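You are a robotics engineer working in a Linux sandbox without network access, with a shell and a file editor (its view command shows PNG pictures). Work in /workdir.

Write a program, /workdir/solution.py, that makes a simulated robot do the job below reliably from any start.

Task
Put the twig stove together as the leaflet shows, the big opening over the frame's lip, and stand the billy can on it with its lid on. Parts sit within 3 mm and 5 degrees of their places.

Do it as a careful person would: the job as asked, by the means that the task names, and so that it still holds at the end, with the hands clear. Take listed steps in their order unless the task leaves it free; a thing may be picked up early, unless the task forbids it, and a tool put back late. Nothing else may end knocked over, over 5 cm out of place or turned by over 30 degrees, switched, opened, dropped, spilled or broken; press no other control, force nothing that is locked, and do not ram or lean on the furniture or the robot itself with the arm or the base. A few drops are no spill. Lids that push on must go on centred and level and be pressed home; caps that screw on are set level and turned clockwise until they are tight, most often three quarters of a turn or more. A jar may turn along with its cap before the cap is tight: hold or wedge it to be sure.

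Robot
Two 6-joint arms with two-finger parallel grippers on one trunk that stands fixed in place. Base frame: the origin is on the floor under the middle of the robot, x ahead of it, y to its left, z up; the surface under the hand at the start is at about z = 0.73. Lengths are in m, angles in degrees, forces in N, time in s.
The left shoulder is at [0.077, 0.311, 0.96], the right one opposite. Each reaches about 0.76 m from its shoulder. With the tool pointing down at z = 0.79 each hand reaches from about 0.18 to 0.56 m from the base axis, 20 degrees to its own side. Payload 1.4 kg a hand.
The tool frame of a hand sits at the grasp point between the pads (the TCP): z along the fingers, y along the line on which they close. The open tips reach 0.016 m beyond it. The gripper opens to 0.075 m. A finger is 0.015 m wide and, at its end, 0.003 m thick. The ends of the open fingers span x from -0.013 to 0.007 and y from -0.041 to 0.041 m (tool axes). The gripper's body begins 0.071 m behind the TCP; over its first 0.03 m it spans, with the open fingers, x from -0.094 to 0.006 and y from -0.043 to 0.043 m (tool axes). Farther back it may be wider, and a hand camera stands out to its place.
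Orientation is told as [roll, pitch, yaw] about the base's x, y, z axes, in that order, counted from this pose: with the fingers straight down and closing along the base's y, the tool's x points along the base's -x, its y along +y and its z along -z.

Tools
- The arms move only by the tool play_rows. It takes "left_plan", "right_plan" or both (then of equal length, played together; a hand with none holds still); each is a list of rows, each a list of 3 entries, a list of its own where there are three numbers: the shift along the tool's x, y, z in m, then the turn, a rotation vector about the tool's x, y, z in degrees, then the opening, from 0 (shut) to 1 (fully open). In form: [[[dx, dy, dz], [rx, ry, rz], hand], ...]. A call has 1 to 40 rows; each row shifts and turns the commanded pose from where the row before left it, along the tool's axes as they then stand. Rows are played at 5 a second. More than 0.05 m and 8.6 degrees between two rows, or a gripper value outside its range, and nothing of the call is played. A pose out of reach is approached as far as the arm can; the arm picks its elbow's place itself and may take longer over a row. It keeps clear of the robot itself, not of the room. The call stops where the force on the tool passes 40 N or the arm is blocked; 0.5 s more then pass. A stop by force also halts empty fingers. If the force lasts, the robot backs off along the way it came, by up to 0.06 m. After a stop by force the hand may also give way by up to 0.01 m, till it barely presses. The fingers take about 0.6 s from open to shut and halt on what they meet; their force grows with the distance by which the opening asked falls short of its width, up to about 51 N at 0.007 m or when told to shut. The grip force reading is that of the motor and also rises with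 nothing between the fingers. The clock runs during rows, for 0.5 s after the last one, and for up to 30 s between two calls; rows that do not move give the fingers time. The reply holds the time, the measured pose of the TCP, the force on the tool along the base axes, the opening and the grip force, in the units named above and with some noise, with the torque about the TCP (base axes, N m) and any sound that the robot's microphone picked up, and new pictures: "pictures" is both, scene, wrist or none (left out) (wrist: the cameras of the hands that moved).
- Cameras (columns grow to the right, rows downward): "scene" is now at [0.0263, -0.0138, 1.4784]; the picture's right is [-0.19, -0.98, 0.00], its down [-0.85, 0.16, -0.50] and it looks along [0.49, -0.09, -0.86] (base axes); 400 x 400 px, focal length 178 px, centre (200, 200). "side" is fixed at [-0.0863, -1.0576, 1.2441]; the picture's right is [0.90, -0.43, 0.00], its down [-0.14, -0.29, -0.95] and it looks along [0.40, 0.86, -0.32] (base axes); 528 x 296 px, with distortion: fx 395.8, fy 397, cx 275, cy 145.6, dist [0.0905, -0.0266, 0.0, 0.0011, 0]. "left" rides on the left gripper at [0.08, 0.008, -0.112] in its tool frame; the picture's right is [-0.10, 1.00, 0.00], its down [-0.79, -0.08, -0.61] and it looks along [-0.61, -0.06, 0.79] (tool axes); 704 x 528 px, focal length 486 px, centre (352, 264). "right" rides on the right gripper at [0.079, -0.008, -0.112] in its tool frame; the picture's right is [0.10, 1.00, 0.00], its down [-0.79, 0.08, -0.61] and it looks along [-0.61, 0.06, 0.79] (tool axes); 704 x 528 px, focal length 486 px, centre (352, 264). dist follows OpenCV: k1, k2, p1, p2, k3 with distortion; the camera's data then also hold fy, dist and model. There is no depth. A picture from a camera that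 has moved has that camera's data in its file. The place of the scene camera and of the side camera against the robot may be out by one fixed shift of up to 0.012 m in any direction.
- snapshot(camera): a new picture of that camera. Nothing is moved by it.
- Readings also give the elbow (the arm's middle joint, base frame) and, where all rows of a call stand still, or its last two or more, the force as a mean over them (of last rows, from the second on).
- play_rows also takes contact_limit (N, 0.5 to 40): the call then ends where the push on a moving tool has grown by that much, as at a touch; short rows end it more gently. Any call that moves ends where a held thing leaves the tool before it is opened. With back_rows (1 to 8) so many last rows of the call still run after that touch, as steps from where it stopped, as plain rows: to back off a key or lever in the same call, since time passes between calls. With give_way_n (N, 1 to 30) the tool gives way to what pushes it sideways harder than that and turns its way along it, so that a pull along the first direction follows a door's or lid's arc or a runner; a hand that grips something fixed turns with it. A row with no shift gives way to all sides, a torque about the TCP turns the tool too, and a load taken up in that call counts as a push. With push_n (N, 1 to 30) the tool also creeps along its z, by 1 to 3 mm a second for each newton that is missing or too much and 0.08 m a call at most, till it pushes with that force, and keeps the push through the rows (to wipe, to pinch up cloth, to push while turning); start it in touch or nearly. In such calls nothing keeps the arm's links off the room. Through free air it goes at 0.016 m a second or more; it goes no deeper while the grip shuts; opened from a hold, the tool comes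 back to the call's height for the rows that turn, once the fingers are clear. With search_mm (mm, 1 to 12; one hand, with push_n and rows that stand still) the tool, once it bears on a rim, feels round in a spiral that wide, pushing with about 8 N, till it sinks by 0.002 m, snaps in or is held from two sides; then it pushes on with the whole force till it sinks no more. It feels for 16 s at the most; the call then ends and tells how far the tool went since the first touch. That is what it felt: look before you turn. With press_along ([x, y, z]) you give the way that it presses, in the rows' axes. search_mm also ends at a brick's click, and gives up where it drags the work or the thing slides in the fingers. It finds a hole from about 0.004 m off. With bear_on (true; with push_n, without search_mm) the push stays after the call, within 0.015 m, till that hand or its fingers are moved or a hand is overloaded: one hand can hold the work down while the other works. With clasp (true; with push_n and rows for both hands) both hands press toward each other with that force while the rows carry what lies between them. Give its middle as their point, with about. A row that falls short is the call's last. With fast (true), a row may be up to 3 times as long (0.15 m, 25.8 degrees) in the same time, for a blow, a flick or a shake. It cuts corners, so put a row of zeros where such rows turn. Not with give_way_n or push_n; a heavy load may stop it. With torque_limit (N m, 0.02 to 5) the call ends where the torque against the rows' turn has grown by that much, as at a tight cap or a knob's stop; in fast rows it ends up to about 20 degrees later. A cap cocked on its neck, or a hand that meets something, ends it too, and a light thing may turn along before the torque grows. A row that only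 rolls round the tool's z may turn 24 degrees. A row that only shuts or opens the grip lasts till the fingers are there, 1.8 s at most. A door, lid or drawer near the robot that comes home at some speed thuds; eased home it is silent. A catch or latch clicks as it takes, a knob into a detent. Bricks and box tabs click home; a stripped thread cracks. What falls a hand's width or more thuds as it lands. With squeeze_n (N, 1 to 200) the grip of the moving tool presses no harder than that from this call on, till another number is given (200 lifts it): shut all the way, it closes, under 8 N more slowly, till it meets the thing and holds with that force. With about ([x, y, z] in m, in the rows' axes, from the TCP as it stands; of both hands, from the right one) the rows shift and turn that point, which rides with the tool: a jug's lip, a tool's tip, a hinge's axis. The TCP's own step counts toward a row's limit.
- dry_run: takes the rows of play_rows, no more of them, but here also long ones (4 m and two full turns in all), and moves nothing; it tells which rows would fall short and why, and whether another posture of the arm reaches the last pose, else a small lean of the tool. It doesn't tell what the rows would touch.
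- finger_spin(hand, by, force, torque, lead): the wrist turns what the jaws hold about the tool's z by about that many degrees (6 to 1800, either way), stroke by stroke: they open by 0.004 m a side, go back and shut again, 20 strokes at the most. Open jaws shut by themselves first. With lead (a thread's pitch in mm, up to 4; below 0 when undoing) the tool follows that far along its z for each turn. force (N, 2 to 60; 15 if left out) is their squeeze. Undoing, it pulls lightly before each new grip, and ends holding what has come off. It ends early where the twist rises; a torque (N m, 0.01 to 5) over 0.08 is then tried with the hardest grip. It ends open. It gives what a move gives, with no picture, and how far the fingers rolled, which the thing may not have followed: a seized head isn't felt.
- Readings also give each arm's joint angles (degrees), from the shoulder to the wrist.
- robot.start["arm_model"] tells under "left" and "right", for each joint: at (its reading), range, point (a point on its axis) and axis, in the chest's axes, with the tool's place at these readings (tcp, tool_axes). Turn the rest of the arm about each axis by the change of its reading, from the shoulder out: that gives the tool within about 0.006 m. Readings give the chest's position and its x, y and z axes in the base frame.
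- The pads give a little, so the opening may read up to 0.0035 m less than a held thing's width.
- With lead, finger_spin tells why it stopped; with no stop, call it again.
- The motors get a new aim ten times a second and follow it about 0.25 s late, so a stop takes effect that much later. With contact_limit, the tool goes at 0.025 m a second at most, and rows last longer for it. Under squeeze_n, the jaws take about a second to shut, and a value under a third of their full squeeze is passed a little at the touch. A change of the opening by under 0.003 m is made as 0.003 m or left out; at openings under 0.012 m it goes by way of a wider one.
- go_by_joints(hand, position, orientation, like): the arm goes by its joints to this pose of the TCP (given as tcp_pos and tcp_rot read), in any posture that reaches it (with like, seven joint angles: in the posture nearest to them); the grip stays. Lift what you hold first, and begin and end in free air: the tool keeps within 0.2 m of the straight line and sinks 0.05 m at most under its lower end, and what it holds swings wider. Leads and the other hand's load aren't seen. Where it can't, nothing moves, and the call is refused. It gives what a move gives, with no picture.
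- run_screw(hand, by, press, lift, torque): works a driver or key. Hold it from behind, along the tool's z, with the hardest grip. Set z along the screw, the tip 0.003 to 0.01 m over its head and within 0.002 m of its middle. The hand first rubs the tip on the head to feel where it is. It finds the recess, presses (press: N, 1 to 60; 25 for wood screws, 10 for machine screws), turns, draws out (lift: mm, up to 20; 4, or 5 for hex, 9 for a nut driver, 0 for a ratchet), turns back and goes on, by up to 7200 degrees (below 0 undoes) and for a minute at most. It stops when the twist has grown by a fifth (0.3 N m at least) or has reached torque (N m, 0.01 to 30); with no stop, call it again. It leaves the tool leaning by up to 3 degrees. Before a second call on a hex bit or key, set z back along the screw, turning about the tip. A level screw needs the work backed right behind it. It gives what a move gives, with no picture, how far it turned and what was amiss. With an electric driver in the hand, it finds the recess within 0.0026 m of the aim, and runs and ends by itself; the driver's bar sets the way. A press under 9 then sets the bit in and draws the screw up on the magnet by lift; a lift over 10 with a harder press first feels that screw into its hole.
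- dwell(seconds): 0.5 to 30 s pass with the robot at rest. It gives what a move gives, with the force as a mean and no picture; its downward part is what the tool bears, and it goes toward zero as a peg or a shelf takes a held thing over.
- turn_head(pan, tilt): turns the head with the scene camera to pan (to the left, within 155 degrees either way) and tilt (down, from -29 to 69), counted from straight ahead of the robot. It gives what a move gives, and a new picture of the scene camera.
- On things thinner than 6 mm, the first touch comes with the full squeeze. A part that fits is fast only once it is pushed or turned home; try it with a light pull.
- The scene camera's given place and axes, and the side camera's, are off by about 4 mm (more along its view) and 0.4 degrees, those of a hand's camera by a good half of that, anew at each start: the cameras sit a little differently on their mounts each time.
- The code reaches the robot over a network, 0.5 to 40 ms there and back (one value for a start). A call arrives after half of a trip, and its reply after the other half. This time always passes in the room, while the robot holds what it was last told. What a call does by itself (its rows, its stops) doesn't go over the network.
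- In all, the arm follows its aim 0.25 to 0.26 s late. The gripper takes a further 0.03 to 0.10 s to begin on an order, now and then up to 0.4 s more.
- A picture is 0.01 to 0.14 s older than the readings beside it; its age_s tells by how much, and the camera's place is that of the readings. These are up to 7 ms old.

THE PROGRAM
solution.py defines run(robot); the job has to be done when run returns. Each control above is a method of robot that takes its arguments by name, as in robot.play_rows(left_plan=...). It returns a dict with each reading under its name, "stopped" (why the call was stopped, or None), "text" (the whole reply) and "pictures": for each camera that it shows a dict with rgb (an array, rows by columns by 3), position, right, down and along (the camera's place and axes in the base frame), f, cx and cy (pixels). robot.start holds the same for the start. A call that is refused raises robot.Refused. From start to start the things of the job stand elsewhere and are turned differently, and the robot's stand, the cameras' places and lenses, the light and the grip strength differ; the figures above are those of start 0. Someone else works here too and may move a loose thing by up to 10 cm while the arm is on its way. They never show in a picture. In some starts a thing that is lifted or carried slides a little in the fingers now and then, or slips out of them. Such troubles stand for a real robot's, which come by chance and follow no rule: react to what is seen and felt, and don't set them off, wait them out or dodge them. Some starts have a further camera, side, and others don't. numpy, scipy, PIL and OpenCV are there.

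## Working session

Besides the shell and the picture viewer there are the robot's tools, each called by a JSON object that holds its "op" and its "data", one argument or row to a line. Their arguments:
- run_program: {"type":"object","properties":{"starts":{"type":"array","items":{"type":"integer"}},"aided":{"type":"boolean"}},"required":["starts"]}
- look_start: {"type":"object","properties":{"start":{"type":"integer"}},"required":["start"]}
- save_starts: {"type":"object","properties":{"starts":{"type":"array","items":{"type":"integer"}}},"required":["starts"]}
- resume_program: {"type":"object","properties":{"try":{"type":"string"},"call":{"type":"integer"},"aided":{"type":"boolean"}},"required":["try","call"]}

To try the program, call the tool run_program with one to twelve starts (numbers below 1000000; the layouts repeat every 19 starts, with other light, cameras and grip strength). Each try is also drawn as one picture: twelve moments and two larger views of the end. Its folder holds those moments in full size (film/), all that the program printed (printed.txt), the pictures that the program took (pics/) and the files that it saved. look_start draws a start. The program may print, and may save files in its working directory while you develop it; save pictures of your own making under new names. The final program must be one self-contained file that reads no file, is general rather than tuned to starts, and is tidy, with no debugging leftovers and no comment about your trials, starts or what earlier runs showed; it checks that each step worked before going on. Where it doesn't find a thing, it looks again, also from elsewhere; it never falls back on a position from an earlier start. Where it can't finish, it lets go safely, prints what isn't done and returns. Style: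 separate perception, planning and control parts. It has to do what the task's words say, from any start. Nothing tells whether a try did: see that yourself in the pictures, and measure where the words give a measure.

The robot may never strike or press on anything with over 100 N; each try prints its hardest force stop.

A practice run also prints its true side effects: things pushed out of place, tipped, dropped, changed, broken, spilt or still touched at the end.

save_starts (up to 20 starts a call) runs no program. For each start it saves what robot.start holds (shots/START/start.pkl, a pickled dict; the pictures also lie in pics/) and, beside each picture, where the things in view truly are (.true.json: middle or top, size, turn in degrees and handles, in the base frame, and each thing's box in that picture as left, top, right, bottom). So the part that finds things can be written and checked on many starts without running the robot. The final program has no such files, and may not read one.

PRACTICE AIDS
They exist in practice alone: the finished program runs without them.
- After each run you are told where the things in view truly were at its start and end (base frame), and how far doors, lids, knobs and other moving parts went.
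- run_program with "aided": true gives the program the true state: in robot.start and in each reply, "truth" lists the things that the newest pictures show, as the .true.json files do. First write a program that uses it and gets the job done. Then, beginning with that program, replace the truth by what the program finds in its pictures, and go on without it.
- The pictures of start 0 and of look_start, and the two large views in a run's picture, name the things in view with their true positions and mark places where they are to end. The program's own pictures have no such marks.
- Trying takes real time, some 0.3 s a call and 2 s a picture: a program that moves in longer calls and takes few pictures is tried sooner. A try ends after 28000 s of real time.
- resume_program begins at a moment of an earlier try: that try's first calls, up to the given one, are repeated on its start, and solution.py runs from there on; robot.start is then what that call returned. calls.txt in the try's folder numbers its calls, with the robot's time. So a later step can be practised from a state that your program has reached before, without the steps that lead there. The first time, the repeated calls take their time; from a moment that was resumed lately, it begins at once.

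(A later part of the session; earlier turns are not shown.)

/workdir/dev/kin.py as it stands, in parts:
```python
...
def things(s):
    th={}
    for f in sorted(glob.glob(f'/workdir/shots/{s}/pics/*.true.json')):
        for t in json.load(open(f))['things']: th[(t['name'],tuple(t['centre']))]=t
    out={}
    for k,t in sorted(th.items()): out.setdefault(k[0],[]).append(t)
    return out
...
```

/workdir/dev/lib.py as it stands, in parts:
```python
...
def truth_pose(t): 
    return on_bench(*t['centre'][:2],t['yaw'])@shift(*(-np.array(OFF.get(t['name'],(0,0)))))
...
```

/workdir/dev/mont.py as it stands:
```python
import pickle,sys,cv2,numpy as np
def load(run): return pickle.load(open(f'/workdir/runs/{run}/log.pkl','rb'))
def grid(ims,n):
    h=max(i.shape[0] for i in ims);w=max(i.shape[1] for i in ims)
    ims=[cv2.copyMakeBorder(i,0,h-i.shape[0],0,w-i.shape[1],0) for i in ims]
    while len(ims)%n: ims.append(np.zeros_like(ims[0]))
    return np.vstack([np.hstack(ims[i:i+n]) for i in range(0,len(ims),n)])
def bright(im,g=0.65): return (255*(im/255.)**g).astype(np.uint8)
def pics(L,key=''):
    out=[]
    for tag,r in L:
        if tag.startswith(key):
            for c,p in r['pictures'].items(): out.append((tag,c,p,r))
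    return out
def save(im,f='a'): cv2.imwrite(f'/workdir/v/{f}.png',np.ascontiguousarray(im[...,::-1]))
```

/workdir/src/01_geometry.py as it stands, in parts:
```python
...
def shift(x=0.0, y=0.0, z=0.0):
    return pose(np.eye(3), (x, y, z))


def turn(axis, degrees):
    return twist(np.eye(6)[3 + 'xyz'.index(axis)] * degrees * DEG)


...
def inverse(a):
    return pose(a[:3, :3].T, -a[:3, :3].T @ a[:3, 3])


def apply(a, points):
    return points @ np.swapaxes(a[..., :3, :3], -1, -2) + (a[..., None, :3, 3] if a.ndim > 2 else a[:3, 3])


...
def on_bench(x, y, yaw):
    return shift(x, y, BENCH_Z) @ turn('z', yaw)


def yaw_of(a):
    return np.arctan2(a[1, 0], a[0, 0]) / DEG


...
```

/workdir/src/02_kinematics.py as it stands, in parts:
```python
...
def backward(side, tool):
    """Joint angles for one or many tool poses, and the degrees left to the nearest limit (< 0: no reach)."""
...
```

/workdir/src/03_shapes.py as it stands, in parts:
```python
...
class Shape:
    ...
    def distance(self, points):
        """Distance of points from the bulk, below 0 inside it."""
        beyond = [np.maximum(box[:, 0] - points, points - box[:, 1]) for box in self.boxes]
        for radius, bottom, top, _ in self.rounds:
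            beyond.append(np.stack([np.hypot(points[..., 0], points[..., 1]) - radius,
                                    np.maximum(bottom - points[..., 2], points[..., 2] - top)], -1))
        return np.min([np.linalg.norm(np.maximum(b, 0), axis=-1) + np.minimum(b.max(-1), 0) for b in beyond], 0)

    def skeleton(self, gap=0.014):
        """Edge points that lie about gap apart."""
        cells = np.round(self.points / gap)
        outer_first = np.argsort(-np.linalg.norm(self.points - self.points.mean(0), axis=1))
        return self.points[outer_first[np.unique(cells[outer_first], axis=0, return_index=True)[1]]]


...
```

```bash
cd /workdir/dev; cat > lay.py <<'EOF'
from lib import *
import kin
def layout(s):
    T=kin.things(s);o={}
    for k,n in(('frame','stove frame'),('grate','fire grate'),('can','billy can'),('lid','billy lid'),('rack','feed plate')): o[k]=truth_pose(T[n][0])
    b=T['pot bar'];o['rest']=on_bench(*np.mean([x['centre'][:2] for x in b],0),b[0]['yaw'])
    return o
SH=dict(frame=FRAME,grate=GRATE,can=CAN,lid=LID,rack=RACK,rest=REST)
EOF
cat > u5.py <<'EOF'
from lay import *
G=[(f,t,x) for f in(0,180) for t in range(-15,50,10) for x in(-20,0,20)]
GM=np.array([turn('z',f)@shift(x*MM,0,.092)@turn('y',-t)@TOOL_DOWN for f,t,x in G])
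SITES=[turn('z',a)@shift(0,-.052,.012) for a in(0,90,180,270)]
sk=FRAME.skeleton();sk=sk[sk[:,2]<.021]
def slack(P,lift): return np.minimum(backward('left',P[...,None,:,:]@GM)[1],backward('left',P[...,None,:,:]@shift(z=lift)@GM)[1])
for s in range(19):
    o=layout(s);line_=f'{s:2d} F({o["frame"][0,3]:.2f},{o["frame"][1,3]:.2f},{yaw_of(o["frame"]):.0f})'
    Fs=np.array([on_bench(x,y,a) for x in np.arange(.38,.66,.015) for y in np.arange(-.12,.2,.015) for a in range(0,360,10)])
    pts=apply(Fs,sk);cl=np.min([SH[k].distance(apply(inverse(o[k]),pts)).min(-1) for k in o if k!='frame'],0)
    for k in o:
        if k!='frame': cl=np.where(np.linalg.norm(Fs[:,:2,3]-o[k][:2,3],axis=1)<.1,-1,cl)
    Fs=Fs[cl>.01];Fs=np.vstack([o['frame'][None],Fs])
    pl=np.array([slack(Fs@S,.096) for S in SITES])
    for pull in(0,.04):
        R=shift(-pull)@o['rack'];pk=np.array([slack(R@S,.022) for S in RACK_SLOTS])
        M=np.minimum(pk[:,None,None],pl[None]).max(-1)
        sc=np.max([np.min([M[0,0],M[1,p[0]],M[2,p[1]],M[3,p[2]]],0) for p in itertools.permutations((1,2,3))],0)
        dy=(np.arctan2(Fs[:,1,0],Fs[:,0,0])/DEG-yaw_of(o['frame'])+180)%360-180;dd=np.linalg.norm(Fs[:,:2,3]-o['frame'][:2,3],axis=1)
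        i=np.argmax(np.minimum(sc,12)-dd*40-abs(dy)*.05)
        line_+=f' | pick {pk.max(1).round()[2:]} now {sc[0]:.0f} best {sc[i]:.0f} at {Fs[i,0,3]:.2f},{Fs[i,1,3]:.2f} d {dd[i]*100:.0f} rot {dy[i]:.0f}'
    print(line_)
EOF
time python3 u5.py
```

```text
 0 F(0.56,-0.03,-68) | pick [52. 47.] now -69 best -1 at 0.44,-0.01 d 12 rot 68 | pick [58. 50.] now -69 best -5 at 0.49,0.00 d 8 rot -12
 1 F(0.62,-0.04,-71) | pick [32. 22.] now -101 best 7 at 0.50,-0.01 d 12 rot 81 | pick [37. 31.] now -101 best 7 at 0.50,-0.01 d 12 rot 81
 2 F(0.62,0.02,-77) | pick [ 35. -12.] now -77 best -12 at 0.55,0.06 d 8 rot 7 | pick [42. 31.] now -77 best 11 at 0.43,0.04 d 20 rot 7
 3 F(0.54,0.09,-88) | pick [32. 21.] now -33 best 14 at 0.53,0.09 d 2 rot 8 | pick [36. 29.] now -33 best 13 at 0.53,0.09 d 2 rot 8
 4 F(0.50,0.10,98) | pick [ 23. -22.] now -22 best -22 at 0.50,0.10 d 0 rot 0 | pick [31. 19.] now 9 best 15 at 0.49,0.10 d 2 rot 12
 5 F(0.56,-0.05,129) | pick [ 32. -19.] now -137 best -19 at 0.53,-0.03 d 4 rot -29 | pick [40. 28.] now -137 best 14 at 0.38,0.16 d 28 rot 41
 6 F(0.55,-0.05,-80) | pick [38. -8.] now -48 best -8 at 0.40,0.04 d 18 rot -0 | pick [42. 30.] now -42 best 12 at 0.40,0.04 d 18 rot -0
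 7 F(0.54,-0.01,-146) | pick [38. 28.] now -77 best 10 at 0.46,0.02 d 9 rot -4 | pick [42. 38.] now -77 best 10 at 0.46,0.02 d 9 rot -4
 8 F(0.51,0.11,-88) | pick [39. 34.] now 10 best 14 at 0.50,0.10 d 1 rot -2 | pick [43. 37.] now 10 best 14 at 0.50,0.10 d 1 rot -2
 9 F(0.52,-0.00,-87) | pick [46. 42.] now -20 best 11 at 0.43,0.03 d 10 rot -13 | pick [50. 44.] now -18 best 13 at 0.40,0.03 d 13 rot -13
10 F(0.57,-0.01,27) | pick [50. 43.] now -78 best -8 at 0.52,0.04 d 8 rot -7 | pick [51. 48.] now -78 best -6 at 0.52,0.04 d 8 rot -7
11 F(0.51,-0.04,-81) | pick [29. 17.] now -10 best 13 at 0.47,-0.01 d 5 rot 1 | pick [35. 28.] now -10 best 13 at 0.47,-0.01 d 5 rot 1
12 F(0.56,-0.05,-72) | pick [57. 50.] now -69 best -5 at 0.43,-0.01 d 14 rot -18 | pick [60. 55.] now -69 best -5 at 0.43,-0.01 d 14 rot -18
13 F(0.54,-0.08,-97) | pick [40. 33.] now -89 best -1 at 0.49,-0.03 d 8 rot -173 | pick [40. 35.] now -89 best 3 at 0.49,-0.03 d 8 rot -173
14 F(0.52,-0.04,-87) | pick [47. 45.] now -41 best -2 at 0.49,0.04 d 9 rot 7 | pick [54. 46.] now -33 best -0 at 0.49,0.04 d 9 rot 7
15 F(0.66,-0.02,-71) | pick [53. 45.] now -118 best -1 at 0.38,-0.10 d 29 rot -29 | pick [56. 51.] now -118 best -1 at 0.38,-0.10 d 29 rot -29
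16 F(0.67,0.09,-84) | pick [29. 12.] now -135 best 2 at 0.58,0.12 d 10 rot 114 | pick [35. 26.] now -135 best 3 at 0.58,0.12 d 10 rot 114
17 F(0.51,-0.04,178) | pick [55. 47.] now -40 best 2 at 0.47,0.00 d 6 rot -88 | pick [54. 53.] now -40 best 1 at 0.46,-0.03 d 6 rot -88
18 F(0.56,0.05,63) | pick [46. 42.] now -123 best 2 at 0.52,0.06 d 5 rot 37 | pick [52. 44.] now -123 best 4 at 0.52,0.08 d 6 rot 37
real	1m44.498s
user	1m10.858s
sys	0m33.637s
```

```bash
cd /workdir/dev; python3 -c "
import pickle
d=pickle.load(open('/workdir/shots/0/start.pkl','rb'));print([(j['range']) for j in d['arm_model']['left']['joints']] if 'joints' in d['arm_model']['left'] else d['arm_model']['left'])"
cat > u6.py <<'EOF'
from lay import *
for tmax in(45,65):
  G=[(f,t,x) for f in(0,180) for t in range(-15,tmax+1,5) for x in(-20,0,20)]
  GM=np.array([turn('z',f)@shift(x*MM,0,.092)@turn('y',-t)@TOOL_DOWN for f,t,x in G])
  print('tmax',tmax,'rows rho, cols plane angle to radial; slack/tilt')
  for rho in(.42,.45,.48,.51,.54,.57,.60,.63):
    o=[]
    for a in(0,20,30,45,60,70,90):
        P=shift(.06+rho,.3,.742)@turn('z',a)
        s=np.minimum(backward('left',P@GM)[1],backward('left',P@shift(z=.096)@GM)[1]);i=s.argmax();ok=np.array(G)[s>5]
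        o.append('%4.0f(%s)'%(s[i],'%3d..%2d'%(ok[:,1].min(),ok[:,1].max()) if len(ok) else '       '))
    print(rho,' '.join(o))
EOF
python3 u6.py
```

```text
{'at': [-33.81, 4.99, 0.0, 102.1, 72.79, 90.47, -33.71], 'range': [[-148.0, 173.0], [-88.0, 118.0], [0.0, 0.0], [2.0, 175.0], [-88.0, 88.0], [2.0, 178.0], [-118.0, 118.0]], 'point': [[0.06, 0.3, -0.0409], [0.0766, 0.3111, 0.0], [0.0766, 0.3111, 0.0], [0.0957, 0.3239, 0.263], [0.305, 0.464, 0.2483], [0.3379, 0.4861, 0.1744], [0.305, 0.4644, 0.139]], 'axis': [[0.0, 0.0, -1.0], [-0.5564, 0.8309, 0.0], [0.0, 0.0, 0.0], [-0.5564, 0.8309, 0.0], [-0.5564, 0.8309, 0.0], [0.8309, 0.5564, 0.0019], [0.003, -0.0079, 1.0]], 'slides': [False, False, False, False, False, False, False], 'tcp': [0.2606, 0.4653, 0.0082], 'tool_axes': [[-1.0, -0.0018, 0.003], [-0.0017, 1.0, 0.008], [-0.003, 0.0079, -1.0]]}
tmax 45 rows rho, cols plane angle to radial; slack/tilt
0.42   53(  0..45)   53(  0..45)   55(  0..45)   53(  0..45)   45(-15..45)   33(-15..45)   14(-15..45)
0.45   59(  5..45)   56(  5..45)   58(  5..45)   52(  5..45)   42(-15..45)   30(-15..45)    8(-15..30)
0.48   63( 10..45)   61( 10..45)   61( 10..45)   53( 10..45)   39(-15..45)   25(-15..45)   -1(       )
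0.51   66( 15..45)   66( 15..45)   62( 15..45)   52( 15..45)   34(-15..45)   19(-15..45)  -28(       )
0.54   65( 20..45)   66( 20..45)   61( 25..45)   48( 25..45)   26(-15..45)  -10(       )  -55(       )
0.57   61( 25..45)   57( 30..45)   51( 30..45)   37( 35..45)   -8(       )  -37(       )  -81(       )
0.6   49( 35..45)   44( 35..45)   37( 40..45)   16( 45..45)  -35(       )  -64(       ) -109(       )
0.63   34( 40..45)   27( 40..45)   16( 45..45)  -24(       )  -62(       )  -91(       ) -136(       )
tmax 65 rows rho, cols plane angle to radial; slack/tilt
0.42   53(  0..65)   53(  0..65)   55(  0..65)   53(  0..65)   45(-15..65)   35(-15..65)   14(-15..45)
0.45   59(  5..65)   56(  5..65)   58(  5..65)   52(  5..65)   42(-15..65)   32(-15..65)    8(-15..30)
0.48   63( 10..65)   61( 10..65)   61( 10..65)   53( 10..65)   40(-15..65)   31(-15..65)   -1(       )
0.51   66( 15..65)   66( 15..65)   62( 15..65)   52( 15..65)   40(-15..65)   27(-15..65)  -28(       )
0.54   66( 20..65)   66( 20..65)   61( 25..65)   49( 25..65)   36(-15..65)   22( 55..65)  -55(       )
0.57   66( 25..65)   66( 30..65)   58( 30..65)   45( 35..65)   30( 50..65)  -12(       )  -81(       )
0.6   66( 35..65)   64( 35..65)   55( 40..65)   41( 45..65)   18( 65..65)  -39(       ) -109(       )
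0.63   62( 40..65)   63( 40..65)   51( 45..65)   37( 55..65)  -21(       )  -66(       ) -136(       )
```

```bash
cd /workdir; ls; ls src dev runs | head -100; cat src/01_geometry.py src/02_kinematics.py
```

```text
__pycache__
dev
pics
runs
shots
solution.py
src
start0
tab.py
v
dev:
base0.py
e1.py
e2.py
e3.py
e4.py
e5.py
e6.py
e7.py
kin.py
kin0.py
kin_inc.py
lay.py
lib.py
look_inc.py
mods.py
mont.py
pt.py
t1.py
t2.py
t3.py
t4.py
t5.py
t6.py
t7.py
t8.py
u0.py
u1.py
u2.py
u3.py
u4.py
u5.py
u6.py
vis0.py

runs:
002_start1
003_start0
004_start14
005_start14
006_start14
007_start14
008_start9
009_start19
009_start20
009_start21
009_start22
009_start23
009_start24
009_start25
009_start26
009_start27
009_start28
010_start29
010_start31
010_start32
010_start34
010_start35
010_start36

src:
01_geometry.py
02_kinematics.py
03_shapes.py
04_vision.py
"""Put the twig stove together and stand the billy can on it, lid on.

Perception  fits edge models of the parts to the hand cameras' pictures and keeps one Kalman filter
            over the places of all things and over the errors of both arms.
Planning    picks the building site, the grips, the views and collision-free paths.
Control     plays paths on the soft arms and trims them by their readings.
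The job     takes the leaflet's steps in order and checks each one.

Poses are 4x4 matrices in metres. A small motion is a 6-vector: shift, then rotation vector.
"""
import itertools
from collections import namedtuple

import cv2
import numpy as np
from scipy.spatial.transform import Rotation

MM = 0.001
DEG = np.pi / 180
BENCH_Z = 0.73
LEFT, RIGHT = 'left', 'right'


class Failure(Exception):
    """A step that did not work."""


# ======================================================================================================
# Geometry
# ======================================================================================================

def pose(rotation, position):
    result = np.eye(4)
    result[:3, :3], result[:3, 3] = rotation, position
    return result


def shift(x=0.0, y=0.0, z=0.0):
    return pose(np.eye(3), (x, y, z))


def turn(axis, degrees):
    return twist(np.eye(6)[3 + 'xyz'.index(axis)] * degrees * DEG)


def twist(motion):
    """The pose of a small motion, or the poses of many."""
    motion = np.asarray(motion, float)
    result = np.zeros(motion.shape[:-1] + (4, 4))
    result[..., :3, :3] = Rotation.from_rotvec(motion[..., 3:]).as_matrix()
    result[..., :3, 3], result[..., 3, 3] = motion[..., :3], 1
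    return result


def motion_between(a, b):
    """The motion, in a's axes, that takes pose a to pose b."""
    step = inverse(a) @ b
    return np.r_[step[:3, 3], Rotation.from_matrix(step[:3, :3]).as_rotvec()]


def inverse(a):
    return pose(a[:3, :3].T, -a[:3, :3].T @ a[:3, 3])


def apply(a, points):
    return points @ np.swapaxes(a[..., :3, :3], -1, -2) + (a[..., None, :3, 3] if a.ndim > 2 else a[:3, 3])


def adjoint(a):
    """Carries a small motion from a's axes to those that a is given in."""
    result = np.zeros((6, 6))
    result[:3, :3] = result[3:, 3:] = a[:3, :3]
    result[:3, 3:] = np.cross(a[:3, 3], a[:3, :3].T).T
    return result


def line(a, b, count):
    """Poses from a (left out) straight to b."""
    return a @ twist(np.linspace(0, 1, count + 1)[1:, None] * motion_between(a, b))


def on_bench(x, y, yaw):
    return shift(x, y, BENCH_Z) @ turn('z', yaw)


def yaw_of(a):
    return np.arctan2(a[1, 0], a[0, 0]) / DEG


def tilt_of(a):
    return np.arccos(np.clip(a[2, 2], -1, 1)) / DEG


def spread(millimetres, degrees):
    """Covariance of a small motion from its standard deviations (one or three of each)."""
    return np.diag(np.r_[np.ones(3) * millimetres * MM, np.ones(3) * degrees * DEG] ** 2)


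# ======================================================================================================
# The arms' kinematics and shape
# ======================================================================================================

TOOL_DOWN = np.diag([-1.0, 1.0, -1.0, 1.0])
SHOULDER = {LEFT: np.array([0.06, 0.3, 0.96]), RIGHT: np.array([0.06, -0.3, 0.96])}
SHOULDER_LINK, UPPER_ARM, WRIST_LINK = 0.02, 0.264, 0.074
FOREARM, FOREARM_BEND = np.hypot(0.245, 0.06), np.arctan2(0.06, 0.245)
WRIST_TO_TCP = np.array([0.044, 0.0, 0.1663])
JOINT_LOW = np.array([-100, -40, 21, -88, -86, -118]) * DEG
JOINT_HIGH = np.array([100, 118, 165, 88, 86, 118]) * DEG
FULL_OPENING = 0.075
FINGER_TIP = 0.016

Chain = namedtuple('Chain', 'tool points axes')


def _rotations(axis, angles):
    i, j = (axis + 1) % 3, (axis + 2) % 3
    result = np.zeros(np.shape(angles) + (3, 3))
    result[..., axis, axis] = 1
    result[..., i, i] = result[..., j, j] = np.cos(angles)
    result[..., j, i], result[..., i, j] = np.sin(angles), -np.sin(angles)
    return result


def forward(side, joints):
    """Tool pose, joint points and joint axes for one or many sets of six joint angles."""
    swing, shoulder, elbow, pitch, bend, roll = np.moveaxis(joints, -1, 0)
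    base = _rotations(2, swing)
    upper = base @ _rotations(1, shoulder)
    fore = base @ _rotations(1, shoulder + elbow - FOREARM_BEND)
    link = base @ _rotations(1, shoulder + elbow + pitch - np.pi)
    wrist = link @ _rotations(0, bend)
    points = [SHOULDER[side] + 0 * base[..., 0]]
    for step in (SHOULDER_LINK * base[..., 0], UPPER_ARM * upper[..., 2], FOREARM * fore[..., 2],
                 -WRIST_LINK * link[..., 2], 0):
        points.append(points[-1] + step)
    tool = np.zeros(np.shape(swing) + (4, 4))
    tool[..., :3, :3] = wrist @ _rotations(2, roll) @ TOOL_DOWN[:3, :3]
    tool[..., :3, 3], tool[..., 3, 3] = points[-1] + tool[..., :3, :3] @ WRIST_TO_TCP, 1
    axes = [base[..., 2], base[..., 1], base[..., 1], base[..., 1], link[..., 0], wrist[..., 2]]
    return Chain(tool, np.stack(points, -2), np.stack(axes, -2))


def backward(side, tool):
    """Joint angles for one or many tool poses, and the degrees left to the nearest limit (< 0: no reach)."""
    wrist = tool[..., :3, 3] - tool[..., :3, :3] @ WRIST_TO_TCP - SHOULDER[side]
    swing = np.arctan2(wrist[..., 1], wrist[..., 0])
    local = _rotations(2, -swing) @ tool[..., :3, :3]
    bend = np.arcsin(np.clip(local[..., 1, 2], -1, 1))
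    lean = np.arctan2(-local[..., 0, 2], -local[..., 2, 2])
    out = np.hypot(wrist[..., 0], wrist[..., 1]) - SHOULDER_LINK + WRIST_LINK * np.sin(lean)
    up = wrist[..., 2] + WRIST_LINK * np.cos(lean)
    span = np.hypot(out, up)
    fold = np.arccos(np.clip((span ** 2 - UPPER_ARM ** 2 - FOREARM ** 2) / (2 * UPPER_ARM * FOREARM), -1, 1))
    shoulder = np.arctan2(out, up) - np.arctan2(FOREARM * np.sin(fold), UPPER_ARM + FOREARM * np.cos(fold))
    elbow = fold + FOREARM_BEND
    rest = _rotations(0, -bend) @ _rotations(1, -lean) @ local @ TOOL_DOWN[:3, :3]
    joints = np.stack([swing, shoulder, elbow, lean - shoulder - elbow + np.pi, bend,
                       np.arctan2(rest[..., 1, 0], rest[..., 0, 0])], -1)
    slack = np.minimum(joints - JOINT_LOW, JOINT_HIGH - joints).min(-1) / DEG
    return joints, slack - np.maximum(span - UPPER_ARM - FOREARM, 0) / MM


def jacobian(side, joints):
    """The tool's small motion, in base axes about the base's origin, for each joint's turn."""
    chain = forward(side, joints)
    return np.hstack([np.cross(chain.points, chain.axes), chain.axes]).T


FINGER_BALLS = np.array([(0, 2, 12, 4), (-1, 3, 3, 6), (-3, 4, -8, 8), (-4, 5, -20, 10), (-3, 7, -35, 11),
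                         (-20, 6, -33, 10), (-4, 9, -53, 13), (-28, 9, -51, 13), (-54, 8, -56, 12),
                         (-80, 8, -62, 12)]) * MM
HAND_BALLS = np.array([(x, y, -77, 15) for x in (-8, -44, -80) for y in (-30, 0, 30)]
                      + [(-44, 0, z, 31) for z in (-105, -135, -166, -190)]
                      + [(88, 0, -123, 26), (50, 0, -123, 10), (10, 0, -123, 10)]) * MM


def arm_balls(side, joints, opening, load=()):
    """Centres and radii of balls that stand for an arm in one or many postures; load is in tool axes."""
    chain = forward(side, joints)
    finger = FINGER_BALLS + (0, opening * FULL_OPENING / 2, 0, 0)
    hand = np.vstack([finger, finger * (1, -1, 1, 1), HAND_BALLS, np.reshape(load, (-1, 4))])
    elbow, wrist, centre = (chain.points[..., k, :] for k in (2, 3, 4))
    links = [elbow + (wrist - elbow) * t for t in (0, 0.25, 0.5, 0.75, 1)]
    links.append(centre + 0.056 * chain.axes[..., 4, :])
    centres = np.concatenate([apply(chain.tool, hand[:, :3]), np.stack(links, -2)], -2)
    return centres, np.r_[hand[:, 3], 0.06, 0.05, 0.045, 0.045, 0.042, 0.04]
```

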